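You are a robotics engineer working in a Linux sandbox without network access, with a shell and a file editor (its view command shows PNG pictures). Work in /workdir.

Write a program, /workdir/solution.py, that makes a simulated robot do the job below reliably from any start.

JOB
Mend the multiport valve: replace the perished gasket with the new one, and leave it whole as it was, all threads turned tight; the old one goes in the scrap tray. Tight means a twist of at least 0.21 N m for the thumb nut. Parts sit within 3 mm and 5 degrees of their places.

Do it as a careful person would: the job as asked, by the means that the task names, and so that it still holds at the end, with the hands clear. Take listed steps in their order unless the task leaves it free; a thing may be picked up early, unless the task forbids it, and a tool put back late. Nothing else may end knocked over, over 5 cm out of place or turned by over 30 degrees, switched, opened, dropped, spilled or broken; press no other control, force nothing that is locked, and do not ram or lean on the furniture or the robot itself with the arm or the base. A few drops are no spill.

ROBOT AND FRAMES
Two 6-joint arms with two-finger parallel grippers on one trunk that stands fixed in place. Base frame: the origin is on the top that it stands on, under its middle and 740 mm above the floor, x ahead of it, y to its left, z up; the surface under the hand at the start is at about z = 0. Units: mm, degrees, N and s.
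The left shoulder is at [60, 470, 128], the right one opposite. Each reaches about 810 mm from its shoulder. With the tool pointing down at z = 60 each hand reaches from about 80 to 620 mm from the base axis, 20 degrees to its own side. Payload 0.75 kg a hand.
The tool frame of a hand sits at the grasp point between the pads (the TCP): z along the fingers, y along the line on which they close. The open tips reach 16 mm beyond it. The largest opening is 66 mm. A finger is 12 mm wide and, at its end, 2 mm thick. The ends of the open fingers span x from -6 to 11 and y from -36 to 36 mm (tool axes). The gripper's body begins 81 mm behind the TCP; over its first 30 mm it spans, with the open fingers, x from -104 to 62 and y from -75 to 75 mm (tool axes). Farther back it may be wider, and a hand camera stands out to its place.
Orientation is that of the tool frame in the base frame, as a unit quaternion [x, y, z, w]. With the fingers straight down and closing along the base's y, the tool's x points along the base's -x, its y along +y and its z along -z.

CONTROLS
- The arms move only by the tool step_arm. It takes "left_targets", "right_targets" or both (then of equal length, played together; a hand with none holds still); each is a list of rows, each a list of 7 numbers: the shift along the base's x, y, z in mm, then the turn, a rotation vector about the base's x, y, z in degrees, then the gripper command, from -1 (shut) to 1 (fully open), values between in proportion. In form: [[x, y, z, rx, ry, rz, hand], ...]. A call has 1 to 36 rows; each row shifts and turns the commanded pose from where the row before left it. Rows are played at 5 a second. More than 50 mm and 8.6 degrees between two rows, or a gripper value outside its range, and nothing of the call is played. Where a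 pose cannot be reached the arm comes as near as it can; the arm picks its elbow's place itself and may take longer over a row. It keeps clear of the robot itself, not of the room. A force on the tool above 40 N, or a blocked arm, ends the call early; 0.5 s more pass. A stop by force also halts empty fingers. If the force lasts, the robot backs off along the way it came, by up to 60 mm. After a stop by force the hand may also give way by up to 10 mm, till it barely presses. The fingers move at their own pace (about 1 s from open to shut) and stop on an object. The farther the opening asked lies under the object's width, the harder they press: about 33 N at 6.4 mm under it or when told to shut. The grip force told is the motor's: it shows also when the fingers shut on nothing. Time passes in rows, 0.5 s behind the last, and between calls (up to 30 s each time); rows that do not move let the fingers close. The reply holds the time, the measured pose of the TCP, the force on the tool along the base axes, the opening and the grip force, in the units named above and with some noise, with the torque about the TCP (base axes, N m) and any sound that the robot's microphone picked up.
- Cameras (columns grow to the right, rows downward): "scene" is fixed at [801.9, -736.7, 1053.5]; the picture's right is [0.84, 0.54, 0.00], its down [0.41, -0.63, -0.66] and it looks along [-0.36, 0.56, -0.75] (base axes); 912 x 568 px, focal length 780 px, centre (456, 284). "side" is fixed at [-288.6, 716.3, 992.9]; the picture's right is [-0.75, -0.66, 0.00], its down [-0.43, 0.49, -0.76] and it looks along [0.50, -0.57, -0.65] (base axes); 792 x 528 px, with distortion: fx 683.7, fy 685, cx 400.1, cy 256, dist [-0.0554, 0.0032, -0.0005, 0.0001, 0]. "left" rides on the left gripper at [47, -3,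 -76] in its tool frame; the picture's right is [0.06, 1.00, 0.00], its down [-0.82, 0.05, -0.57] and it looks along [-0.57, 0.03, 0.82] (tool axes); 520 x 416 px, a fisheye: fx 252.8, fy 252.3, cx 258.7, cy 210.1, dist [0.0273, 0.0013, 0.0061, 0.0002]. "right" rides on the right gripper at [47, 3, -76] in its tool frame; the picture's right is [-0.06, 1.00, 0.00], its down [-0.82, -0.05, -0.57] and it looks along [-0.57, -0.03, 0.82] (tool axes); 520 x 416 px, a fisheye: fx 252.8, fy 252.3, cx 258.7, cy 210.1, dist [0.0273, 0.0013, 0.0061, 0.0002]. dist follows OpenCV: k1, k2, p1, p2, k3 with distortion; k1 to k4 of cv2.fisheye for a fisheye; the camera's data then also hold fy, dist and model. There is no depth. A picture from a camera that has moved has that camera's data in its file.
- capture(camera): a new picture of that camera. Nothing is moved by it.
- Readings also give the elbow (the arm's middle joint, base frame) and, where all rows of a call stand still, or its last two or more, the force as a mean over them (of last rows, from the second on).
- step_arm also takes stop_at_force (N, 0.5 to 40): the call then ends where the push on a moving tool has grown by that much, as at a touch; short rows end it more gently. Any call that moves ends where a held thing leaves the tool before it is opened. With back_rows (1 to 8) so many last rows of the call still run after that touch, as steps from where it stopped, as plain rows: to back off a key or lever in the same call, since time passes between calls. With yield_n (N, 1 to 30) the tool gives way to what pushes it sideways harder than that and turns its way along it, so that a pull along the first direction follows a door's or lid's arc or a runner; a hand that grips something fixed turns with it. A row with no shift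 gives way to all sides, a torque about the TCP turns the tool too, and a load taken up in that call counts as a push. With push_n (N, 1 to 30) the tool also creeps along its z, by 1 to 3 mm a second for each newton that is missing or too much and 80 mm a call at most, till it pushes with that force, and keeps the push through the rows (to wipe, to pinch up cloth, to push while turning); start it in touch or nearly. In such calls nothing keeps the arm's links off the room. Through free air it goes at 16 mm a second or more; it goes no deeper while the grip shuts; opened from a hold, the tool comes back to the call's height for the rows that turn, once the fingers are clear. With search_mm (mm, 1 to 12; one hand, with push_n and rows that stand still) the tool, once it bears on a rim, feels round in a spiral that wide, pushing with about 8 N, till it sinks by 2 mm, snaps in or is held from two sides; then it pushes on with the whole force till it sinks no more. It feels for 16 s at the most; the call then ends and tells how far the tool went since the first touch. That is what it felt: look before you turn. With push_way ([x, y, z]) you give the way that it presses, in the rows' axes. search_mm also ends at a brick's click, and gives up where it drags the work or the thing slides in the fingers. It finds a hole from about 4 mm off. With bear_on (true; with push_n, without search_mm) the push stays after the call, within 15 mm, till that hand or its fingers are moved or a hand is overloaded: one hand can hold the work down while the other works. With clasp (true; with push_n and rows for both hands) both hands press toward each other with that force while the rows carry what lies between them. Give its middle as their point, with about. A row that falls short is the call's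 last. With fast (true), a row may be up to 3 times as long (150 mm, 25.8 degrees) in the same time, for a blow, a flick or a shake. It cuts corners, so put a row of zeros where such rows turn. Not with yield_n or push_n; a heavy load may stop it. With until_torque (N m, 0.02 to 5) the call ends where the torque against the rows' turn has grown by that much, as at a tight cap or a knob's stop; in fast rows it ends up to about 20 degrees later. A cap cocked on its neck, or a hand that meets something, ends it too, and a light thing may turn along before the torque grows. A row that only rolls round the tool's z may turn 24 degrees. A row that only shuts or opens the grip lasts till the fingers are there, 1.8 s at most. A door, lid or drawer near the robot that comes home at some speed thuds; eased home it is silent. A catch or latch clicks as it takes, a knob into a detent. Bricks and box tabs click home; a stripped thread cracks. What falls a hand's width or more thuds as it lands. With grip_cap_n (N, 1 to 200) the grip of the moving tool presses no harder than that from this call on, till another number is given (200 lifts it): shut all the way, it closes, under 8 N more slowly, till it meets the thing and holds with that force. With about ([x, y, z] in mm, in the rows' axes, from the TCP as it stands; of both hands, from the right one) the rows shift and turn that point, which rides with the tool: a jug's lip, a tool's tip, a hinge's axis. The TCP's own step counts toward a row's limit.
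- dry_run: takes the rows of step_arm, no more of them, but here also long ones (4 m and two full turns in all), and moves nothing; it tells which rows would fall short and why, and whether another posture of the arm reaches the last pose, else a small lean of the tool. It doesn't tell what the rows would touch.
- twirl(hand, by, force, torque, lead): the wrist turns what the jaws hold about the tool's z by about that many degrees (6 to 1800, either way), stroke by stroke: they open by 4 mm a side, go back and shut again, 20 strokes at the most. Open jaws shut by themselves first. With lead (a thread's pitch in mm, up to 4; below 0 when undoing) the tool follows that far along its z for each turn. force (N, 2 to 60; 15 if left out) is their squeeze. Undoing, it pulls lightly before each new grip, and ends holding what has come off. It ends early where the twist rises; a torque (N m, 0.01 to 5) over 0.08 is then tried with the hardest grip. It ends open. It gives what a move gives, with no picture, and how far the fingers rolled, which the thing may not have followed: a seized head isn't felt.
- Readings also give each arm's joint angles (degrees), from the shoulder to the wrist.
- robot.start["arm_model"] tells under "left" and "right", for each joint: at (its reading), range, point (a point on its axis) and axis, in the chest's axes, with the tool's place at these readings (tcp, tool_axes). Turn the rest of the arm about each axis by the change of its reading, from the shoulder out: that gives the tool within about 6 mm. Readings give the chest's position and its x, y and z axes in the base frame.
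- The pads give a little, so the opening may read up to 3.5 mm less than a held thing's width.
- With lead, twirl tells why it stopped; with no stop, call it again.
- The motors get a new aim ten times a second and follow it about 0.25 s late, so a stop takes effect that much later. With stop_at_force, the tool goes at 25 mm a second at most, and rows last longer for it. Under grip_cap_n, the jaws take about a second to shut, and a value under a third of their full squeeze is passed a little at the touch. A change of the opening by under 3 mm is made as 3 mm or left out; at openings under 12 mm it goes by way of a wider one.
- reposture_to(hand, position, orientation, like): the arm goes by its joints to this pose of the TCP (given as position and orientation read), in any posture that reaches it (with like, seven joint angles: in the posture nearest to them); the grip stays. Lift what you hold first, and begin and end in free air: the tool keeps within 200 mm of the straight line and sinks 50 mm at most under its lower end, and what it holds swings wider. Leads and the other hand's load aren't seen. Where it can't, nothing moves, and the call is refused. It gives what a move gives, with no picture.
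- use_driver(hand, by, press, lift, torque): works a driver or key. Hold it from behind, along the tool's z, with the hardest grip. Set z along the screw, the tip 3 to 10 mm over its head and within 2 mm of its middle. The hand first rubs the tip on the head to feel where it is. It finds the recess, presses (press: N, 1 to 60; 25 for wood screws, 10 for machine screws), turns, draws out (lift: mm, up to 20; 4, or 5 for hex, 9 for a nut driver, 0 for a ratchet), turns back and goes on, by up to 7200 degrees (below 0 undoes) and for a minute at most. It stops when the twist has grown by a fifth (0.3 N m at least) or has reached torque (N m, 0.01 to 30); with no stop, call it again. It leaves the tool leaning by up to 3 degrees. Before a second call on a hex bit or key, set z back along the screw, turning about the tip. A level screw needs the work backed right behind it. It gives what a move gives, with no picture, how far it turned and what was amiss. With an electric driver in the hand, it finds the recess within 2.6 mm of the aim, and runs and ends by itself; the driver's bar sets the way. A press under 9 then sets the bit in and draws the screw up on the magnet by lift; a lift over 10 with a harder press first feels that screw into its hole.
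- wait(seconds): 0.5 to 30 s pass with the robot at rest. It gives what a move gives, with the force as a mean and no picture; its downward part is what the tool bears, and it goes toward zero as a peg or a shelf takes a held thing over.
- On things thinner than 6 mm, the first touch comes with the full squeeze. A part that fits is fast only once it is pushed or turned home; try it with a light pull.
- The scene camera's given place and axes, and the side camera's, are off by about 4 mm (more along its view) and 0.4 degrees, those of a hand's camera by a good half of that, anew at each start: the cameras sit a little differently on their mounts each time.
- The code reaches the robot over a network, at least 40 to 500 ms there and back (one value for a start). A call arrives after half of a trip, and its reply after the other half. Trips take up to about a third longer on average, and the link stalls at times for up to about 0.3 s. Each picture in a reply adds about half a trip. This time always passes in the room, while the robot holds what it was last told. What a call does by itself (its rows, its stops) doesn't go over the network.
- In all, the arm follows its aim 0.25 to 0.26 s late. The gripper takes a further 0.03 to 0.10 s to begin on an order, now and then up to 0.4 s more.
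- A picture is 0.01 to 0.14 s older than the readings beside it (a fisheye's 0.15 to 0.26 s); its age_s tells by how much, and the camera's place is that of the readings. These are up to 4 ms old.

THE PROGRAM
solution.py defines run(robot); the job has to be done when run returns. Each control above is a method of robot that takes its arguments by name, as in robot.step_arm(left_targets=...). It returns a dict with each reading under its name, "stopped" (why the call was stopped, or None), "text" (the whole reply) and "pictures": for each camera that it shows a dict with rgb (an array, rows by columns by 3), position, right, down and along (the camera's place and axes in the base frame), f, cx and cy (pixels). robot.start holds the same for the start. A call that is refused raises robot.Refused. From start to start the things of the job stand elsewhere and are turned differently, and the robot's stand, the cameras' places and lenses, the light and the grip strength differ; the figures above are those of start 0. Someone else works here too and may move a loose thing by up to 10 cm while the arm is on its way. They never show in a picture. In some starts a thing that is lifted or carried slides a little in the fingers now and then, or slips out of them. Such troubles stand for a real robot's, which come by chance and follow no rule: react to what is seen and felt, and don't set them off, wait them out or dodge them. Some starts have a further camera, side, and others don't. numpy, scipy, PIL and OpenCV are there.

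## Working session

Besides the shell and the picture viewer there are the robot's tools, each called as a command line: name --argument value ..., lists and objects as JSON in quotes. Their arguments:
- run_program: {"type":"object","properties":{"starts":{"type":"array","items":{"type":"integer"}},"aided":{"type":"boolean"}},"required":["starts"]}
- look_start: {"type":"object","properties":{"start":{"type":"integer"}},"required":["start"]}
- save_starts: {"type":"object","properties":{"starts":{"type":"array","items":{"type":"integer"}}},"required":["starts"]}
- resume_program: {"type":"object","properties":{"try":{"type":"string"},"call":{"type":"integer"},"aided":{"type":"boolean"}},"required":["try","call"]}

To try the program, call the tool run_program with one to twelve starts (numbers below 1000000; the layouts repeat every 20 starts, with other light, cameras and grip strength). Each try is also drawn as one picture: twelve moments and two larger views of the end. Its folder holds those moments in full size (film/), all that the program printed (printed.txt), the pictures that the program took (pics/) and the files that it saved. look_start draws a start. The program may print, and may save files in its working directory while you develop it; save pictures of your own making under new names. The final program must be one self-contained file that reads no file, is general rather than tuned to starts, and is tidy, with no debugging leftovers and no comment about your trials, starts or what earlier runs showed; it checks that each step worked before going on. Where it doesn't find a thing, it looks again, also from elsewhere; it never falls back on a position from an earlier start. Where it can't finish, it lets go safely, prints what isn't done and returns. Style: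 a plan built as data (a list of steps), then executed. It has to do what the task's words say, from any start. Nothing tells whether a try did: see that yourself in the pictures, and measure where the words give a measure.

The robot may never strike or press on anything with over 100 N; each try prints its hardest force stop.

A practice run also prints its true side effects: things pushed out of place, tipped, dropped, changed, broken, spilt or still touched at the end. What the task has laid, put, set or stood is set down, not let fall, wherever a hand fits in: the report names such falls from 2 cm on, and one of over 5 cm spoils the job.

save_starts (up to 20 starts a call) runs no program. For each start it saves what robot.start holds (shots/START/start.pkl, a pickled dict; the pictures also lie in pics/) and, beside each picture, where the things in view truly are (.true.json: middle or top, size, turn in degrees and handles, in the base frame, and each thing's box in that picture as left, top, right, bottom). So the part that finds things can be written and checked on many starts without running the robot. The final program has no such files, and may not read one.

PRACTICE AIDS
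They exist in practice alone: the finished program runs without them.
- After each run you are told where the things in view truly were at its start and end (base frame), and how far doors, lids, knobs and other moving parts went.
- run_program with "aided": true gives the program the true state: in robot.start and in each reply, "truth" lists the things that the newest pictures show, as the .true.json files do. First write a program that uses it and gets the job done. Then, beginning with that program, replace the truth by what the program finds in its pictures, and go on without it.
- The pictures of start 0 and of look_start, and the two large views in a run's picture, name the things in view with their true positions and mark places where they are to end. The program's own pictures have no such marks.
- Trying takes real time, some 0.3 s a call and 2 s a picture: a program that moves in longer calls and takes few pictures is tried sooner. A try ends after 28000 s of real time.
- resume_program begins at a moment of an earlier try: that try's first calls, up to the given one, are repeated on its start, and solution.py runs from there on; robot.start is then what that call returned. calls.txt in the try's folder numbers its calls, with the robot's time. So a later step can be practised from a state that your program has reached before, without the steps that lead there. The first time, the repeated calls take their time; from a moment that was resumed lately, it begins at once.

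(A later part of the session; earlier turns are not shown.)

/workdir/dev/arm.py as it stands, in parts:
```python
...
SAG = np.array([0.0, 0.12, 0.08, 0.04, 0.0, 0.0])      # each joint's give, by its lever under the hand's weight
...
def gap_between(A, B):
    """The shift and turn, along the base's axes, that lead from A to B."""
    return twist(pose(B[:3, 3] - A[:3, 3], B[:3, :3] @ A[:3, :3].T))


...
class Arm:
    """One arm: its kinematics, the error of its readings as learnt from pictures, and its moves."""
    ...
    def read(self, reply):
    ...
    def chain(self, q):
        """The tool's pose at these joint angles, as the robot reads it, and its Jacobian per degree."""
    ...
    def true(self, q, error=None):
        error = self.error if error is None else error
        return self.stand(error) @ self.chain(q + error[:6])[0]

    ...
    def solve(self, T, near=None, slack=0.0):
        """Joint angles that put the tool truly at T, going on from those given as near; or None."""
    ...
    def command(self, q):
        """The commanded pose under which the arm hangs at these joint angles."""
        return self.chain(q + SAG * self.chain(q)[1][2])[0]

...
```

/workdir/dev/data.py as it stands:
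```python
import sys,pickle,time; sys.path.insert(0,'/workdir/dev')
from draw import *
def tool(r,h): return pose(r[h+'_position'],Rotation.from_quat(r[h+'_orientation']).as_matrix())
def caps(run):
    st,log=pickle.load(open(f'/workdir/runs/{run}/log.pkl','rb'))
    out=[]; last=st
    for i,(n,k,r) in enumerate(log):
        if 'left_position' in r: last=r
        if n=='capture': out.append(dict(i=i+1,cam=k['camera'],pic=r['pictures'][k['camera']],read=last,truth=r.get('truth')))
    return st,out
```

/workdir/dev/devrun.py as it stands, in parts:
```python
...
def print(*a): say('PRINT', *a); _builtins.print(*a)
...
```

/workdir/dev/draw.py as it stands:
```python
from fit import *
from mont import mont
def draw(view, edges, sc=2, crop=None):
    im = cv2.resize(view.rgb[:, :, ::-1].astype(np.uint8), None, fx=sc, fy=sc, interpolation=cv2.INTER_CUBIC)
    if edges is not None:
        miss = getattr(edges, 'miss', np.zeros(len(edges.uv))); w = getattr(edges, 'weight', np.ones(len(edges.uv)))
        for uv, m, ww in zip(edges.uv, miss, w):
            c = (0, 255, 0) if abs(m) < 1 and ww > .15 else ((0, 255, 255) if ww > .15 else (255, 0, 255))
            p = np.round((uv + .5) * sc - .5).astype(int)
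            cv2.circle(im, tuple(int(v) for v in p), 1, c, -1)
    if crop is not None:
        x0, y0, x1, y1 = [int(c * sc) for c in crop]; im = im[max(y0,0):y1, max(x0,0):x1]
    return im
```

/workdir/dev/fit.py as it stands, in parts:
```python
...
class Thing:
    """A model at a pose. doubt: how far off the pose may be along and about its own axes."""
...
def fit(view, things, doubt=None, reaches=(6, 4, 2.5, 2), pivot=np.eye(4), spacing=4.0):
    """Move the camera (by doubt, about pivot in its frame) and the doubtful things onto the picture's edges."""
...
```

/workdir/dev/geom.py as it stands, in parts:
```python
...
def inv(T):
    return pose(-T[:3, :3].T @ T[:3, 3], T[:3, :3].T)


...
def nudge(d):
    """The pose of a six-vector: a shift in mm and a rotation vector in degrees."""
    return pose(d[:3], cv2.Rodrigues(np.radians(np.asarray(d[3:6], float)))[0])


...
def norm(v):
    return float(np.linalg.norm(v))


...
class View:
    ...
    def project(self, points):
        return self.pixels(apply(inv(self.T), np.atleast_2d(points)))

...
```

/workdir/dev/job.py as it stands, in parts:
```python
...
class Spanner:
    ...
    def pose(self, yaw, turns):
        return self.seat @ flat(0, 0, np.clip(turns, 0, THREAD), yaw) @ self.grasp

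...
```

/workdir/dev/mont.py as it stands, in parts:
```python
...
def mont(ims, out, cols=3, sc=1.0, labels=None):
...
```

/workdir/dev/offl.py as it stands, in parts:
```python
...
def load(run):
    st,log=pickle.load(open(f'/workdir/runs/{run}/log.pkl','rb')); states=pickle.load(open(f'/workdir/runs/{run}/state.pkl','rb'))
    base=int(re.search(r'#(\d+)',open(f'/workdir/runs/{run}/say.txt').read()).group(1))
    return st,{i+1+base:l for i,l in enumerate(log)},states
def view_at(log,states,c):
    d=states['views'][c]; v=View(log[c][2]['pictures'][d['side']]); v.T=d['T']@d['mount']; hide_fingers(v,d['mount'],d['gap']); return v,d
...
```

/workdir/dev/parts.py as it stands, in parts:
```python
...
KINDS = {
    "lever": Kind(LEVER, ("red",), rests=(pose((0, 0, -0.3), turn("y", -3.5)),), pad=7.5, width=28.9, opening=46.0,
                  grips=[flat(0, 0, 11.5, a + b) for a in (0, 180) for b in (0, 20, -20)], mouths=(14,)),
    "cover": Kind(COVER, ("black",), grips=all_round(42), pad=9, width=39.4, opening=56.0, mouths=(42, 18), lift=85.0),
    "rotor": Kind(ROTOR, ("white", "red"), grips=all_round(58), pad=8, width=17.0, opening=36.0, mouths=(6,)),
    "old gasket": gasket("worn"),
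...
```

```bash
cd /workdir && cat dev/offl.py dev/show.py; sed -n '/step 1 /,/step 2 /p' runs/022_start12/say.txt | cut -c1-200; cat > dev/calls.py <<'E'
import sys, pickle, numpy as np
np.set_printoptions(suppress=True, precision=1, linewidth=200)
run, a, b = sys.argv[1], int(sys.argv[2]), int(sys.argv[3])
start, log = pickle.load(open(f'/workdir/runs/{run}/log.pkl','rb'))
st = pickle.load(open(f'/workdir/runs/{run}/state.pkl','rb'))
base = st['end']['call'] - len(log)
for k in range(a, b + 1):
    name, kw, r = log[k - 1 - base]
    if name == 'capture': print(k, 'capture'); continue
    side = 'left' if 'left_targets' in kw else 'right'
    rows = np.array(kw.get(side + '_targets', [[0]*7]))
    print(k, f"t={r['time_s']}", side[0], len(rows), 'sum', rows[:, :6].sum(0), 'g', round(rows[-1, 6] * 33 + 33), {x: v for x, v in kw.items() if 'targets' not in x}, 'pos', r[side + '_position'], 'F', r[side + '_force'], 'gap', r[side + '_finger_gap'], r[side+'_finger_force'], r.get('heard', ''), r['stopped'] or '')
E
python3 dev/calls.py 022_start12 594 606; python3 dev/calls.py 022_start12 33 41
```

```text
from t22 import *
from room import *
import re
np.set_printoptions(suppress=True, precision=1, linewidth=200)
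def load(run):
    st,log=pickle.load(open(f'/workdir/runs/{run}/log.pkl','rb')); states=pickle.load(open(f'/workdir/runs/{run}/state.pkl','rb'))
    base=int(re.search(r'#(\d+)',open(f'/workdir/runs/{run}/say.txt').read()).group(1))
    return st,{i+1+base:l for i,l in enumerate(log)},states
def view_at(log,states,c):
    d=states['views'][c]; v=View(log[c][2]['pictures'][d['side']]); v.T=d['T']@d['mount']; hide_fingers(v,d['mount'],d['gap']); return v,d
def old_views(run):
    st,log,states=load(run); S=states[1]; arms={}
    for ad in S['arms']:
        a=Arm.__new__(Arm); a.__dict__.update(ad); arms[a.side]=a
    out={}
    for c,(n,k,r) in log.items():
        if 'left_position' in r:
            for a in arms.values(): a.read(r)
        elif k['camera'] in arms:
            a=arms[k['camera']]; v=View(r['pictures'][a.side]); v.T=a.T@a.mount; hide_fingers(v,a.mount,a.gap); out[c]=v
    return out,S
# usage: show.py cols scale run:call ...   (pictures by my call numbers)
from data import *
ims=[];lab=[];cache={}
for a in sys.argv[3:]:
    run,calls=a.split(':')
    if run not in cache: cache[run]=pickle.load(open(f'/workdir/runs/{run}/log.pkl','rb'))[1]
    log=cache[run]
    import re
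    base=int(re.search(r'#(\d+)',open(f'/workdir/runs/{run}/say.txt').read()).group(1))
    for c in calls.split(','):
        n,k,r=log[int(c)-1-base]; ims.append(np.ascontiguousarray(r['pictures'][k['camera']]['rgb'][:,:,::-1])); lab.append(f'{run}:{c}')
mont(ims,'/workdir/pics/v.png',int(sys.argv[1]),float(sys.argv[2]),lab)
==== step 1 park ('lever',) #30 t=66 real 47 cpu 12
#32 t=72 look right arm [-0.4  0.2  0.1  0.  -0.  -0. ] lever:132/0.92 cover:130/0.81 new gasket:105/0.87 nut 1:72/0.94 nut 2:76/0.95 nut 3:67/0.91 tray:44/0.69 body:139/0.93
       lever moved [-0.6 -0.4  0.4 -0.1  0.2  0. ] at [201.5  -1.9 129.4] y1 t0.2 true [164, 0, 139] y0 t0 err [11.6 -2.2  0.5]
#36 t=78 took lever right T [205.2  -0.1 148.7] head 21 lean 0 q [75. 27. 67.  1. 85. 53.] gap 28.40
  #37 t=79.9 step_arm ['heard: pop'] 
#39 t=83 look right arm [ 0.   0.2  0.  -0.  -0.  -0. ] lever:83/0.86 cover:108/0.83 rotor:5/1.00 new gasket:117/0.89 nut 1:31/1.00 nut 2:76/0.95 nut 3:67/0.97 tray:45/0.70 body:133/0.96
       lever moved [ 0.8  0.4 -0.9 -0.7  0.4  0.5] at [202.6  -2.2 169.4] y1 t1.2 true [165, 0, 180] y0 t0 err [11.8 -2.5 -0.3]
#41 t=87 look right arm [0. 0. 0. 0. 0. 0.] lever:93/0.90 body:38/0.84
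       lever moved [ 0.   0.5  0.   1.7 -1.3 -0.2] at [ 387.1 -176.1   38.6] y45 t4.9 true [355, -194, 47] y44 t4 err [13.3 -1.1 -0.5]
#43 t=91    sink 2.5 [ 0.2 -0.3  0.9] F [1.2, 2.4, 6.0]
#44 t=92    sink 0.0 [ 0.2 -0.2  0.8] F [-0.3, -0.2, 8.4]
#45 t=93    sink -2.5 [0.7 0.7 0.3] F [0.0, 0.6, 14.1]
#49 t=98 look right arm [0. 0. 0. 0. 0. 0.] lever:124/0.87 body:34/0.94
       lever moved [-0.5 -0.6  1.1 -0.5  0.8  0.9] at [ 387.7 -175.9    1.3] y46 t3.5 true [355, -194, 9] y45 t4 err [14.2 -1.   0.9]
==== step 2 unscrew ('nut 1',) #49 t=98 real 67 cpu 14
594 t=1635.2 r 2 sum [ 1.3 -0.6  0.5  0.4  0.2 -0.3] g 0 {} pos [188.8, 5.5, 158.8] F [3.4, 12.4, 2.3] gap 28.9 33.3  
595 t=1636.3 r 2 sum [ 0.   0.1 -2.5  0.   0.  -0. ] g 0 {} pos [189.0, 5.4, 157.3] F [2.5, 12.5, 1.3] gap 28.9 33.1  
596 t=1637.7 r 4 sum [  0.2   0.7 -13.7  -0.9   0.2  -0. ] g 0 {} pos [188.6, 4.7, 149.9] F [1.2, 7.4, 2.6] gap 28.9 32.9  
597 t=1639.0 r 3 sum [-0.3  0.4 -8.3 -0.6  0.2  0. ] g 0 {} pos [188.7, 5.2, 149.3] F [0.8, 5.3, 10.8] gap 28.9 32.8  
598 t=1640.3 r 3 sum [-1.   0.3 -2.3 -0.1 -0.3  0.3] g 0 {} pos [188.6, 5.3, 149.3] F [1.3, 2.3, 11.8] gap 28.9 33.2  
599 t=1642.0 r 5 sum [-0.   0.  -1.3 -0.   0.  -0. ] g 0 {} pos [188.5, 5.5, 149.1] F [0.6, 3.0, 14.0] gap 28.9 33.1  
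600 t=1643.8 r 6 sum [-0.   0.  -1.5 -0.   0.  -0. ] g 0 {} pos [188.4, 5.4, 149.1] F [0.2, 2.0, 15.1] gap 28.9 32.9  
601 t=1645.9 r 7 sum [-0.   0.  -1.5 -0.   0.  -0. ] g 0 {} pos [188.4, 5.4, 149.1] F [-0.3, -1.3, 12.4] gap 28.9 33.0  
602 t=1648.0 r 7 sum [ 1.4 -0.4 -1.5  0.1  0.3 -0.3] g 0 {} pos [188.4, 5.4, 149.0] F [-2.4, -6.1, 12.5] gap 28.9 33.0  
603 t=1648.9 r 1 sum [-0.5  1.3 18.5  2.  -0.8  0.4] g 0 {} pos [188.2, 5.3, 149.8] F [-0.3, -1.1, 2.2] gap 28.9 33.1  
604 t=1650.2 r 2 sum [0. 0. 0. 0. 0. 0.] g 46 {'grip_cap_n': 200.0} pos [188.4, 5.3, 149.9] F [1.0, 2.8, 0.3] gap 45.9 0.2  
605 t=1652.8 r 10 sum [ 0.9 -1.2 41.9  0.6 -0.1  0.1] g 46 {} pos [189.2, 5.2, 186.6] F [-0.9, -2.1, -4.4] gap 45.9 0.0  
606 capture
33 t=74.6 r 7 sum [ -1.9  -4.  -38.4  -0.4   0.7   0.3] g 46 {} pos [187.4, 5.3, 149.5] F [1.4, 6.0, 2.2] gap 45.9 0.0  
34 t=76.1 r 4 sum [ 1.4  4.4  0.8  0.5 -0.5 -0.3] g 46 {} pos [188.8, 6.6, 150.5] F [-2.0, -8.7, -1.6] gap 45.9 0.0  
35 t=77.0 r 1 sum [ 0.2 -2.7  3.1  0.   0.   0.1] g 46 {} pos [188.9, 6.7, 150.6] F [-0.6, -1.0, -0.7] gap 45.9 0.0  
36 t=78.5 r 2 sum [0. 0. 0. 0. 0. 0.] g 0 {'grip_cap_n': 200.0} pos [189.1, 7.0, 150.7] F [1.3, 6.3, 0.9] gap 28.4 32.8  
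37 t=79.9 r 4 sum [ 0.4 -0.  13.9  0.9 -0.3 -0.1] g 0 {} pos [189.1, 6.6, 158.3] F [-1.6, -2.1, -3.3] gap 28.4 32.9 pop 
38 t=82.6 r 10 sum [-0.9  0.2 22.6 -1.4  0.2  0.4] g 0 {} pos [189.6, 6.0, 191.5] F [-0.1, -0.1, 1.1] gap 28.4 33.0  
39 capture
40 t=87.3 r 16 sum [ 182.1 -175.6 -137.6    1.1   -7.    43.4] g 0 {} pos [372.2, -169.9, 59.4] F [0.4, 0.8, 3.5] gap 28.4 33.0  
41 capture
```

```bash
cd /workdir && grep -l "heard" runs/*/say.txt | head -30; grep -h "heard" runs/022*/say.txt runs/01[789]*/say.txt | cut -c1-200 | head -20; ls runs/022_start12; python3 - <<'E'
import json,glob
for f in glob.glob('/workdir/shots/12/pics/*scene*.true.json')+glob.glob('/workdir/shots/3/pics/*scene*.true.json'):
    d=json.load(open(f))
    for t in (d if isinstance(d,list) else d.get('things',d)):
        if 'lever' in t['name'] or 'rotor' in t['name']: print(t)
E
```

```text
runs/005_start12/say.txt
runs/009_start3/say.txt
runs/011_start3/say.txt
runs/019_start3/say.txt
runs/022_start0/say.txt
runs/022_start1/say.txt
runs/022_start12/say.txt
runs/022_start3/say.txt
  #40 t=99.4 step_arm ['heard: pop'] 
  #39 t=67.8 step_arm ['heard: pop'] 
  #37 t=79.9 step_arm ['heard: pop'] 
  #39 t=79.8 step_arm ['heard: pop'] 
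  #58 t=978.5 step_arm ['heard: snap'] 
calls.txt
film
film.png
log.pkl
pics
printed.txt
say.txt
solution.py
state.pkl
{'name': 'selector lever', 'centre': [164.0, 0.0, 139.0], 'size': [30.0, 81.0, 20.0], 'yaw': -90.0, 'tilt': 0, 'foot_top_z': [129.0, 149.0], 'box': [380, 273, 420, 308]}
{'name': 'selector lever', 'centre': [214.0, 0.0, 139.0], 'size': [30.0, 81.0, 20.0], 'yaw': -90.0, 'tilt': 0, 'foot_top_z': [129.0, 149.0], 'box': [335, 308, 396, 360]}
```

```bash
cd /workdir/dev && cat > lagan.py <<'E'
import sys
from offl import *
def commands(run, side):
    st, log, states = load(run)
    class R: start = st
    a = Arm(R, side); a.covariance *= 0
    T = None; out = {}
    q0 = a.q.copy()
    C = a.command(a.q)
    for c, (n, k, r) in log.items():
        if n != 'step_arm' or side + '_targets' not in k: continue
        before = a.q.copy(); a.read(r)
        if r['stopped'] or 'push_n' in k:
            C = a.chain(a.q)[0]
        else:
            for row in k[side + '_targets']:
                s = nudge(row[:6]); C = pose(C[:3, 3] + s[:3, 3], s[:3, :3] @ C[:3, :3])
        q = a.q.copy()
        for _ in range(8):
            now, J = a.chain(q); q = q + np.linalg.solve(J.T @ J + 1e-6 * np.eye(6), J.T @ gap_between(now, C))
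        out[c] = dict(qc=q, q=a.q.copy(), dq=a.q - before, J=a.chain(a.q)[1], r=r, k=k, dz=C[:3,3]-a.chain(a.q)[0][:3,3])
    return out
if __name__ == '__main__':
    np.set_printoptions(precision=2)
    o = commands(sys.argv[1], sys.argv[2])
    for c, d in o.items():
        if int(sys.argv[3]) <= c <= int(sys.argv[4]):
            print(c, len(d['k'][sys.argv[2] + '_targets']), 'lag', (d['qc'] - d['q'] - SAG * d['J'][2])[:5], 'dq', d['dq'][:5], 'q', d['q'][1:3].round(0), 'cmd-pos', d['dz'].round(1), 'F', d['r'][sys.argv[2] + '_force'], d['r'][sys.argv[2] + '_finger_gap'])
E
python3 lagan.py 022_start12 right 404 433; python3 lagan.py 022_start12 right 586 605
```

```text
405 4 lag [ 0.06  0.3  -2.16  0.2   0.52] dq [ 0.05 -0.07 -0.31  0.28  0.48] q [33. 51.] cmd-pos [ 0.8  4.9 21.1] F [2.5, 4.5, -2.4] 42.1
407 7 lag [ 0.04  0.85 -1.42  0.07  0.33] dq [ 0.04 -0.71  8.54 -0.29 -8.26] q [33. 60.] cmd-pos [ 1.7  5.2 12.1] F [6.0, 10.8, 1.6] 42.1
408 21 lag [ 0.04  1.73 -2.28 -0.37  1.17] dq [-0.1   0.31 -0.21  0.4   0.19] q [33. 60.] cmd-pos [3.3 5.  8.5] F [0.8, 2.7, 1.0] 42.1
409 36 lag [-0.02  0.65 -0.85 -0.04 -0.12] dq [-0.02  0.21 -0.29 -0.31  0.11] q [33. 59.] cmd-pos [ 2.4  4.4 10.9] F [5.3, 12.8, 5.6] 27.3
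410 8 lag [ 0.1   1.08 -1.87 -0.54  0.65] dq [ 0.1  -0.21  0.38 -0.1  -0.11] q [33. 60.] cmd-pos [ 3.4  5.2 12.4] F [2.2, 6.5, 1.9] 27.3
411 36 lag [ 0.06  1.15 -2.58 -0.02  1.48] dq [ 0.03 -0.11 -0.18 -0.09 -0.18] q [33. 60.] cmd-pos [ 1.8  5.3 15.5] F [6.1, 13.9, 2.3] 42.4
412 5 lag [ 0.11  0.95 -2.23 -0.22  1.11] dq [-0.   -0.08  0.17  0.1   0.06] q [33. 60.] cmd-pos [ 2.1  5.2 15.5] F [5.4, 12.6, 1.8] 42.4
413 34 lag [ 0.02  1.6  -1.55 -0.53  0.46] dq [-0.    0.21 -0.17 -0.    0.12] q [33. 60.] cmd-pos [3.8 4.5 5.9] F [4.1, 8.1, 9.5] 27.8
414 36 lag [ 0.14  1.36 -1.97 -0.13  1.1 ] dq [-0.11 -0.07 -0.39 -0.   -0.01] q [33. 59.] cmd-pos [ 1.2  4.7 10.3] F [3.7, 8.9, 2.2] 41.6
415 3 lag [ 0.19  1.11 -2.14 -0.3   0.91] dq [-0.02 -0.04  0.66  0.09 -0.11] q [33. 60.] cmd-pos [ 1.8  5.9 13.5] F [4.8, 11.3, 2.6] 41.6
416 36 lag [ 0.17  1.51 -1.5  -0.64 -0.1 ] dq [ 0.01  0.24 -0.15  0.1   0.33] q [33. 60.] cmd-pos [3.6 6.5 6.5] F [0.0, -2.0, 5.4] 27.8
417 36 lag [ 0.15  1.08 -1.98 -0.22  1.06] dq [ 0.1  -0.14 -0.34 -0.2  -0.51] q [33. 59.] cmd-pos [ 1.5  4.7 12.9] F [4.3, 6.9, 1.6] 41.6
418 3 lag [ 0.13  0.78 -2.04 -0.31  1.  ] dq [ 0.01 -0.01  0.6   0.11 -0.29] q [33. 60.] cmd-pos [ 2.1  5.  16. ] F [5.1, 11.2, 0.1] 41.6
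419 36 lag [-0.15  0.75 -1.3  -0.11  0.25] dq [ 0.   -0.11  0.29  0.   -0.2 ] q [33. 60.] cmd-pos [ 3.8  4.2 12.4] F [1.7, 7.0, 0.2] 27.5
420 6 lag [ 0.01  0.92 -1.79 -0.52  0.85] dq [ 0.02  0.01  0.01 -0.09 -0.09] q [33. 60.] cmd-pos [ 3.6  4.  13.4] F [2.8, 8.0, 0.4] 27.5
421 31 lag [ 0.2   1.34 -2.14 -0.3   1.04] dq [-0.13  0.52 -0.04  0.09  0.15] q [33. 60.] cmd-pos [ 1.7  5.7 11.3] F [-0.5, -0.5, -0.8] 41.6
422 36 lag [-0.16 -0.01 -1.32  0.09  0.34] dq [ 0.07  0.11 -0.07  0.09  0.02] q [34. 60.] cmd-pos [ 3.1  4.2 19.4] F [1.7, 4.7, -9.3] 27.3
423 8 lag [ 0.11  0.22 -2.04 -0.61  1.09] dq [-0.01 -0.23  0.47 -0.   -0.51] q [33. 61.] cmd-pos [ 3.1  4.3 21. ] F [1.8, 4.1, -10.2] 27.3
424 36 lag [ 0.13  1.01 -2.61 -0.15  1.41] dq [ 0.07 -0.38 -0.33 -0.27  0.35] q [33. 60.] cmd-pos [ 1.9  5.8 16.9] F [3.3, 7.8, 0.7] 42.4
425 5 lag [ 0.13  0.79 -2.31 -0.41  1.07] dq [-0.01 -0.1   0.27  0.3  -0.03] q [33. 61.] cmd-pos [ 2.8  5.6 17.3] F [6.6, 13.2, 2.0] 42.4
426 34 lag [ 0.12  1.77 -2.27 -0.75  0.96] dq [-0.14 -0.11  0.4   0.08 -0.4 ] q [33. 61.] cmd-pos [4.2 5.6 8.2] F [4.4, 9.1, 7.8] 27.5
427 29 lag [ 0.13  1.07 -2.55 -0.31  1.12] dq [ 0.13  0.8  -0.11 -0.29  0.19] q [33. 61.] cmd-pos [ 2.8  6.7 15.9] F [-2.4, -3.2, -2.8] 41.6
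428 36 lag [ 0.    1.09  0.42 -0.    0.  ] dq [-0.25  0.52 -0.89  0.58  0.5 ] q [34. 60.] cmd-pos [0. 0. 0.] F [0.0, 2.2, 1.5] 27.5
429 2 lag [-0.01 -1.28  0.98  0.38 -0.54] dq [ 0.36 -0.09  0.1  -0.98 -0.1 ] q [34. 60.] cmd-pos [-1.3  0.1 18.6] F [7.6, 15.6, -5.1] 27.3
430 1 lag [-0.04  0.37 -0.09  0.05  0.17] dq [ 0.03 -0.04  0.11 -0.03 -0.18] q [34. 60.] cmd-pos [0.8 1.2 9.3] F [-0.7, -0.5, -8.2] 27.3
431 9 lag [ 0.38 -0.08  1.5  -1.18 -1.19] dq [-0.48 -1.16 -0.68  1.11  1.  ] q [33. 60.] cmd-pos [ 0.6 -0.3  4.9] F [-1.8, -4.9, -3.9] 42.4
432 3 lag [ 0.59  1.17  1.66 -1.13 -1.13] dq [ 0.22  0.43  0.74 -0.69 -1.12] q [33. 60.] cmd-pos [-1.6 -0.2 -7.2] F [1.8, 1.3, 4.2] 42.4
433 9 lag [ 0.58 -0.07  1.11 -0.92 -0.73] dq [ 0.09 -0.13 -5.86  0.1   6.3 ] q [33. 54.] cmd-pos [-2.   0.5  7. ] F [-1.8, -3.2, -4.4] 42.4
587 8 lag [ 0.23 -0.92  1.74 -0.45 -1.12] dq [ 0.67 -0.22  4.17 -1.41 -4.21] q [26. 65.] cmd-pos [-1.  -2.   9.8] F [4.4, 12.1, 2.7] 28.9
589 3 lag [ 0.43 -0.85  2.01 -0.65 -1.4 ] dq [ 0.   -0.04  0.11 -0.3  -0.17] q [26. 65.] cmd-pos [-1.9 -1.8  7.8] F [2.8, 11.4, 2.0] 28.9
590 4 lag [ 0.29  0.09  1.7  -0.55 -1.04] dq [ 0.31 -0.01  0.54 -0.29 -0.61] q [26. 66.] cmd-pos [-1.  -1.4  1.4] F [0.9, -0.2, 0.4] 28.9
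591 4 lag [-0.05  0.56  1.02 -0.21 -0.71] dq [-0.02  0.04 -0.35 -0.01  0.29] q [26. 66.] cmd-pos [ 1.1 -0.3  1. ] F [-2.4, -9.7, -3.7] 28.9
592 4 lag [ 0.02  0.48  1.83 -0.42 -1.03] dq [-0.18  0.12  0.11  0.31  0.4 ] q [26. 66.] cmd-pos [ 0.8 -2.2 -2.7] F [-0.2, -2.7, 0.1] 28.9
593 2 lag [ 0.21 -0.65  1.77 -0.51 -1.04] dq [ 0.12  0.01  0.51 -0.29 -1.09] q [26. 66.] cmd-pos [-0.6 -2.3  7.3] F [4.0, 11.0, 2.4] 28.9
594 2 lag [-0.04 -0.96  1.82 -0.22 -1.08] dq [-0.03 -0.01  0.37 -0.01 -0.42] q [26. 67.] cmd-pos [ 0.4 -2.8  9.7] F [3.4, 12.4, 2.3] 28.9
595 2 lag [-0.03 -0.9   1.92 -0.22 -1.15] dq [-0.02 -0.01  0.32 -0.01 -0.38] q [26. 67.] cmd-pos [ 0.2 -2.8  8.7] F [2.5, 12.5, 1.3] 28.9
596 4 lag [-0.01  0.2   1.35 -0.31 -0.81] dq [-0.01 -0.07  1.51  0.1  -1.41] q [26. 69.] cmd-pos [ 0.9 -1.4  2.3] F [1.2, 7.4, 2.6] 28.9
597 3 lag [ 0.09  0.89  1.69 -0.43 -1.09] dq [-0.06 -0.02  0.17  0.12 -0.31] q [26. 69.] cmd-pos [ 0.4 -1.3 -5.4] F [0.8, 5.3, 10.8] 28.9
598 3 lag [ 0.32  0.95  2.03 -0.71 -1.42] dq [ 0.01 -0.01  0.02  0.   -0.08] q [26. 69.] cmd-pos [-0.6 -1.3 -7.7] F [1.3, 2.3, 11.8] 28.9
599 5 lag [ 0.27  1.08  2.05 -0.69 -1.44] dq [ 0.05 -0.09  0.18 -0.02 -0.22] q [26. 69.] cmd-pos [-0.3 -1.4 -8.8] F [0.6, 3.0, 14.0] 28.9
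600 6 lag [ 0.27  1.32  1.93 -0.7  -1.24] dq [ 0.01 -0.2   0.34  0.   -0.46] q [25. 69.] cmd-pos [ -0.3  -1.6 -10.3] F [0.2, 2.0, 15.1] 28.9
601 7 lag [ 0.16  1.47  1.97 -0.4  -1.3 ] dq [ 0.11 -0.11  0.19 -0.29 -0.21] q [25. 69.] cmd-pos [ -0.4  -1.5 -11.8] F [-0.3, -1.3, 12.4] 28.9
602 7 lag [-0.06  1.69  1.89 -0.24 -1.24] dq [-0.06 -0.18  0.3   0.12 -0.31] q [25. 70.] cmd-pos [  0.9  -1.7 -13.3] F [-2.4, -6.1, 12.5] 28.9
603 1 lag [ 0.11 -0.05  1.33 -0.47 -1.07] dq [ 0.01 -0.06 -0.02  0.    0.02] q [25. 70.] cmd-pos [ 0.6 -0.4  4.7] F [-0.3, -1.1, 2.2] 28.9
604 2 lag [ 0.13  0.    1.31 -0.47 -1.06] dq [-0.01 -0.05  0.02 -0.01 -0.01] q [25. 70.] cmd-pos [ 0.4 -0.3  4.3] F [1.0, 2.8, 0.3] 45.9
605 10 lag [ 0.   -0.55  1.21 -0.29 -0.91] dq [-0.03 -0.31 -6.52 -0.11  6.69] q [25. 63.] cmd-pos [ 0.6 -1.3  9.6] F [-0.9, -2.1, -4.4] 45.9
```

```bash
cd /workdir/dev && cat > lagan2.py <<'E'
from lagan import *
np.set_printoptions(precision=3)
for run, side in [('022_start12','right'),('022_start12','left'),('022_start0','right'),('022_start0','left'),('022_start1','right')]:
    o = commands(run, side); cs = sorted(o)
    X, Y = [], []
    for a, b in zip(cs[:-1], cs[1:]):
        A, B = o[a], o[b]
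        if B['r']['stopped'] or 'push_n' in B['k'] or np.abs(B['dq'][:5]).max() > 3 or abs(B['dq'][5]) > 5: continue
        def tau(d):
            J = d['J']; return (J[:3].T @ np.array(d['r'][side + '_force']) / np.radians(1) / 1000) + J[3:].T @ np.array(d['r'][side + '_torque'])
        X.append(tau(B) - tau(A)); Y.append((B['qc'] - B['q']) - (A['qc'] - A['q']))
    X, Y = np.array(X), np.array(Y)
    k = (X * Y).sum(0) / (X * X).sum(0)
    print(run, side, len(X), 'deg/Nm', k, 'sd', Y.std(0), 'res', (Y - k * X).std(0))
E
python3 lagan2.py
```

```text
022_start12 right 236 deg/Nm [-0.101 -0.178 -0.123 -0.193  0.008 -5.363] sd [0.137 0.685 0.432 0.168 0.288 0.608] res [0.132 0.591 0.306 0.165 0.288 0.303]
022_start12 left 54 deg/Nm [-0.093 -0.154 -0.12  -0.285  0.03  -6.226] sd [0.156 0.748 0.43  0.217 0.307 0.6  ] res [0.152 0.701 0.24  0.21  0.302 0.286]
022_start0 right 32 deg/Nm [-0.083 -0.123 -0.103  0.017  0.003 -3.846] sd [0.111 0.673 0.548 0.14  0.417 0.26 ] res [0.107 0.636 0.492 0.14  0.417 0.227]
022_start0 left 46 deg/Nm [-0.022 -0.098 -0.094 -0.194 -0.015 -2.63 ] sd [0.137 0.735 0.493 0.18  0.364 0.281] res [0.136 0.698 0.416 0.176 0.363 0.259]
022_start1 right 44 deg/Nm [-0.023 -0.087 -0.057 -0.16   0.024 -3.475] sd [0.119 0.607 0.416 0.148 0.382 0.237] res [0.118 0.586 0.342 0.138 0.377 0.196]
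```

```bash
cd /workdir && sed -n '/step 8 /,$p' runs/022_start0/say.txt | cut -c1-200 | head -14; sed -n '/step 7 /,/step 8 /p;/step 11 /,/step 12 /p;/step 18 /,/step 19 /p' runs/022_start12/say.txt | cut -c1-200 | grep -v sink
```

```text
==== step 8 park ('cover',) #224 t=671 real 367 cpu 27
#227 t=681 look left arm [-0.5 -0.1  0.1 -0.  -0.1 -0. ] cover:145/0.88 rotor:41/1.00 new gasket:110/0.87 tray:96/0.62 body:174/0.91
       cover moved [ 0.3  0.  -0.6 -0.1 -0.1 -0. ] at [293.5   1.1  74.4] y0 t0.1 true [308, 0, 100] y0 t0 err [ 3.4  1.2 -0.5]
#230 t=687 took cover left T [295.4  -1.5 125.5] head -60 lean 0 q [62. 35. 57.  4. 88. -1.] gap 39.20
  #232 t=690.2 step_arm ['stopped in row 6 (left hand): the held thing left the tool; the commanded pose is now the measured one'] STOPPED stopped in row 6 (left hand): the held thing left the tool; t
PRINT park cover: stopped in row 6 (left hand): the held thing left the tool; the commanded pose is now the measured one
#237 t=700 look left arm [-0.1  0.3 -0.1 -0.  -0.   0. ] lever:50/0.98 rotor:15/0.18 new gasket:113/0.75 nut 2:27/0.93 tray:65/0.64 body:204/0.53
#237 t=700 spot cover none
#239 t=704 look left arm [0. 0. 0. 0. 0. 0.] rotor:30/0.25 new gasket:174/0.82 nut 3:29/0.94 body:164/0.40
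#239 t=704 spot cover none
#241 t=708 look left arm [ 0.  -0.  -0.1  0.  -0.   0. ] rotor:21/0.18 new gasket:189/0.83 nut 2:26/0.90 nut 3:28/0.97 body:188/0.49
#241 t=708 spot cover none
#244 t=718 look right arm [-0.1 -0.2 -0.2  0.  -0.   0. ] lever:2/1.00 rotor:24/0.20 nut 2:26/0.90 nut 3:31/0.89 tray:94/0.75 body:201/0.50
#244 t=718 spot cover none
==== step 7 park ('nut 3',) #201 t=650 real 360 cpu 23
#203 t=653 look right arm [ 0.   0.1  0.  -0.   0.  -0. ] lever:35/0.97 cover:130/0.80 rotor:36/0.84 nut 1:52/0.96 nut 2:32/0.80 nut 3:40/0.75 tray:73/0.71 body:154/0.93
       nut 3 moved [-0.4  0.1  0.5 -0.1 -0.2 -0. ] at [167.1 -77.9  87.5] y1 t0.1 true [154, -76, 110] y146 t0 err [13.1 -1.9  0.5]
#208 t=661 took nut 3 right T [169.8 -75.2 133. ] head 46 lean 8 q [75. 16. 87.  4. 82. 28.] gap 27.50
#211 t=665 look right arm [-0.1  0.1 -0.1 -0.  -0.   0. ] lever:43/0.98 cover:87/0.88 rotor:22/1.00 nut 1:51/0.94 nut 2:31/0.78 nut 3:23/0.45 tray:70/0.68 body:147/0.86
       nut 3 moved [-0.3  0.1 -0.3 -0.1  0.9  0. ] at [166.2 -77.9 127.4] y1 t1.1 true [154, -76, 151] y146 t0 err [12.6 -1.8 -0.6]
PRINT park nut 3: the nut 3 is not seen in the fingers
#214 t=670 look right arm [-0.1 -0.2 -0.   0.   0.   0. ] lever:61/0.73 cover:31/0.79 nut 3:36/0.69 body:93/0.45
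       nut 3 moved [ 0.1 -0.4 -0.5 -0.5  0.6 -0. ] at [374.9 -81.8  38. ] y0 t0.9 true [362, -82, 61] y146 t0 err [13.1  0.3 -0. ]
#222 t=681 look right arm [-0.  -0.1  0.   0.   0.   0. ] lever:57/0.69 cover:24/0.92 nut 3:59/0.84 body:92/0.46
       nut 3 moved [ 0.2  0.3  0.4  0.4 -0.1 -0. ] at [375.5 -80.2   1. ] y-0 t0.5 true [362, -81, 23] y146 t0 err [13.3  0.6  1. ]
==== step 8 park ('cover',) #222 t=681 real 378 cpu 25
==== step 11 fit_in ('new gasket',) #279 t=783 real 439 cpu 31
#282 t=791 look left arm [0. 0. 0. 0. 0. 0.] new gasket:396/0.78 nut 2:32/0.91
       new gasket moved [-0.1 -0.6  1.5  0.  -0.2 -0.1] at [227.4 251.5  11.1] y16 t0.3 true [218, 253, 16] y15 t0 err [ 9.4 -1.5 -0.9]
#285 t=795 took new gasket left T [243.9 228.   28.8] head -56 lean 1 q [ 55.   4. 128.  -4.  50.  -3.] gap 4.30
#288 t=799 look left arm [0. 0. 0. 0. 0. 0.] new gasket:416/0.65
       new gasket moved [ 0.7  0.3  0.8 -0.  -0.4 -0. ] at [228.  251.3  53.1] y16 t0.4 true [219, 252, 57] y15 t0 err [ 8.9 -0.7  0.1]
#290 t=804 look left arm [-0.3 -0.1 -0.1 -0.  -0.   0.1] old gasket:5/1.00 new gasket:381/0.64 nut 1:35/0.71 tray:28/0.67 body:418/0.77
       new gasket moved [-0.  -0.4  0.5 -0.6  0.3 -0.1] at [201.8  -1.1 108.8] y72 t0.2 true [190, 1, 113] y72 t0 err [11.8 -2.  -0.2]
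#292 t=806 look left arm [0.2 0.  0.2 0.  0.  0. ] new gasket:317/0.51 nut 1:23/0.70 body:394/0.72
       new gasket moved [ 0.1 -0.1 -1.7  0.5  0.3 -0. ] at [202.2  -1.6  83.6] y73 t0.7 true [190, 0, 89] y72 t0 err [12.3 -1.6 -1.4]
#300 t=816 look left arm [-0.1  0.1 -0.  -0.  -0.   0. ] new gasket:236/0.40 nut 1:13/0.59 body:378/0.75
       new gasket moved [ 0.4  0.1  0.1 -0.4  0.6 -0.3] at [202.2  -0.2  76.9] y72 t0.5 true [190, 1, 82] y72 t0 err [12.2 -1.2 -1.1]
PRINT fit_in new gasket: the new gasket is not seen in the fingers
#304 t=822 look left arm [-0.1  0.2 -0.1 -0.  -0.   0. ] old gasket:5/1.00 new gasket:388/0.64 nut 1:34/0.68 tray:26/0.59 body:425/0.79
       new gasket moved [ 0.1  0.3  1.7 -0.5 -0.2 -0. ] at [201.9  -1.2 111.4] y73 t0.6 true [190, 0, 115] y72 t0 err [11.9 -1.2  0.4]
#306 t=825 look left arm [-0.1 -0.4  0.   0.  -0.  -0. ] new gasket:313/0.51 nut 1:24/0.71 body:408/0.74
       new gasket moved [-0.1 -0.5 -1.  -1.3 -0.3 -0. ] at [202.5  -1.3  85.8] y73 t1.3 true [190, 0, 91] y72 t0 err [12.4 -1.3 -1.2]
#312 t=832 look left arm [ 0.  -0.1  0.  -0.   0.  -0. ] new gasket:295/0.46 nut 1:11/0.52 body:410/0.73
       new gasket moved [-0.   0.3  0.1  1.4 -0.2  0.2] at [202.   -1.4  79.3] y73 t1.5 true [190, 0, 84] y72 t2 err [12.1 -1.5 -0.7]
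#323 t=847 look left arm [-0.1  0.3 -0.1  0.  -0.  -0. ] old gasket:9/0.90 new gasket:299/0.74 nut 1:37/0.74 tray:29/0.66 body:448/0.70
       new gasket moved [ 0.   0.4  0.7  0.2  0.3 -0.3] at [201.8  -1.4  69. ] y72 t0.4 true [190, 0, 73] y72 t0 err [11.8 -1.4  0. ]
misfit new gasket 0.29 0.04 0.32 -0.25 True
==== step 12 fit_in ('rotor',) #323 t=847 real 482 cpu 35
==== step 18 fit_in ('nut 3',) #504 t=1353 real 766 cpu 47
#507 t=1362 look right arm [0. 0. 0. 0. 0. 0.] lever:38/0.69 cover:21/0.95 nut 3:44/0.80 body:75/0.45
       nut 3 moved [-0.1  0.1  0.2  0.  -0.1  0.3] at [375.4 -80.1   1.2] y-0 t0.8 true [362, -81, 23] y146 t0 err [13.1  0.7  1.2]
#512 t=1370 took nut 3 right T [377.3 -76.6  47. ] head 60 lean 7 q [53. 37. 69. -1. 79. -8.] gap 27.30
#515 t=1375 look right arm [-0.1 -0.2  0.  -0.  -0.   0. ] lever:40/0.71 cover:19/1.00 nut 3:38/0.73 body:78/0.46
       nut 3 moved [ 0.5  0.2 -0.4  0.1 -0.1  0.3] at [375.5 -81.   40.6] y0 t0.8 true [362, -82, 63] y146 t0 err [13.3  0.8  0.6]
#517 t=1379 look right arm [ 0.   0.  -0.1  0.  -0.   0. ] lever:45/0.98 cover:72/0.81 rotor:17/0.85 old gasket:100/0.93 nut 1:63/0.86 nut 3:23/0.49 tray:71/0.69 body:135/0.81
       nut 3 moved [ 0.2  0.6 -0.1  0.8 -0.4  0. ] at [168.7 -77.  127.8] y-14 t1.0 true [155, -76, 150] y131 t1 err [13.3 -1.3  0.7]
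PRINT fit_in nut 3: the nut 3 is not seen in the fingers
#520 t=1382 look right arm [ 0.  -0.  -0.1  0.   0.  -0. ] lever:42/1.00 cover:71/0.81 rotor:18/0.90 old gasket:100/0.93 nut 1:63/0.86 nut 3:31/0.58 tray:64/0.62 body:139/0.85
       nut 3 moved [ 0.7  0.4  0.1  0.6 -1.1 -0. ] at [168.4 -78.3 128. ] y-15 t1.3 true [155, -77, 150] y131 t1 err [12.9 -1.5  1. ]
#522 t=1385 look right arm [-0.2  0.1  0.  -0.  -0.   0. ] lever:30/1.00 cover:87/0.75 rotor:19/0.79 old gasket:73/0.92 nut 1:65/0.90 nut 3:41/0.72 tray:74/0.71 body:125/0.91
       nut 3 moved [ 0.1  0.2  0.1  0.1 -0.2  0.1] at [167.2 -78.3  97.4] y-15 t0.5 true [154, -77, 120] y131 t2 err [13.  -1.3  0.4]
#532 t=1398 look right arm [-0.1 -0.1  0.   0.   0.   0. ] lever:35/1.00 cover:122/0.77 rotor:35/0.81 old gasket:106/0.94 nut 1:62/0.87 nut 3:40/0.78 tray:69/0.66 body:126/0.88
       nut 3 moved [-0.6 -0.3  0.2  0.1 -0.1  0. ] at [166.6 -77.7  88.2] y-14 t0.2 true [154, -76, 110] y131 t0 err [12.6 -1.8  1.2]
misfit nut 3 0.93 1.23 0.35 0.00 True
==== step 19 screw ('nut 3',) #532 t=1398 real 791 cpu 50
```

```bash
cd /workdir/dev && cat > ov.py <<'E'
# usage: ov.py cols scale run:call,... : redo the fit of a look and draw matched edges
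import sys
from offl import *
from data import mont
def redo(run, c, cache={}):
    if run not in cache: cache[run] = load(run)
    st, log, states = cache[run]; v, d = view_at(log, states, c)
    D = {"fixed": None, "seated": (0.8, 0.8, 0.4, 0.3, 0.3, 1.5), "loose": (4, 4, 1.5, 0.7, 0.7, 4), "held": (2, 2, 2, 3, 3, 3)}
    th = {n: Thing(KINDS[n].solids, T, D[s]) for n, (T, s) in d['parts'].items() if s != 'lost' and n not in ('robot', 'leaflet') and norm(T[:2, 3] - v.T[:2, 3]) < 330}
    e = fit(v, list(th.values()), [2, 2, 2, .7, .7, .7], (10, 6, 4, 2.5, 2), inv(d['mount']))
    return v, d, th, e
def draw(v, e, s=2):
    im = cv2.resize(np.ascontiguousarray(v.rgb[:, :, ::-1]).astype(np.uint8), None, fx=s, fy=s, interpolation=cv2.INTER_CUBIC)
    if e is not None:
        ok = (np.abs(e.miss) < 1) & (e.weight > 0.15)
        for p, o in zip(v.project(e.points), ok): cv2.circle(im, tuple(int(x) for x in (p + .5) * s), 1, (0, 255, 0) if o else (0, 0, 255), -1)
    return im
if __name__ == '__main__':
    ims, lab = [], []
    for a in sys.argv[3:]:
        run, calls = a.split(':')
        for c in calls.split(','):
            v, d, th, e = redo(run, int(c)); ims.append(draw(v, e)); lab.append(f'{run}:{c}')
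            print(c, ' '.join(f'{n}:{t.seen}/{t.support:.2f}' for n, t in th.items() if t.seen))
    mont(ims, '/workdir/pics/v.png', int(sys.argv[1]), float(sys.argv[2]), lab)
E
python3 ov.py 2 0.9 022_start12:211,517,300 022_start0:237
```

```text
211 lever:43/0.98 cover:87/0.88 rotor:22/1.00 nut 1:51/0.94 nut 2:31/0.78 nut 3:23/0.45 tray:70/0.68 body:147/0.86
517 lever:45/0.98 cover:72/0.81 rotor:17/0.85 old gasket:100/0.93 nut 1:63/0.86 nut 3:23/0.49 tray:71/0.69 body:135/0.81
300 new gasket:236/0.40 nut 1:13/0.59 body:378/0.75
237 lever:50/0.98 rotor:15/0.18 new gasket:113/0.75 nut 2:27/0.93 tray:65/0.64 body:204/0.53
```

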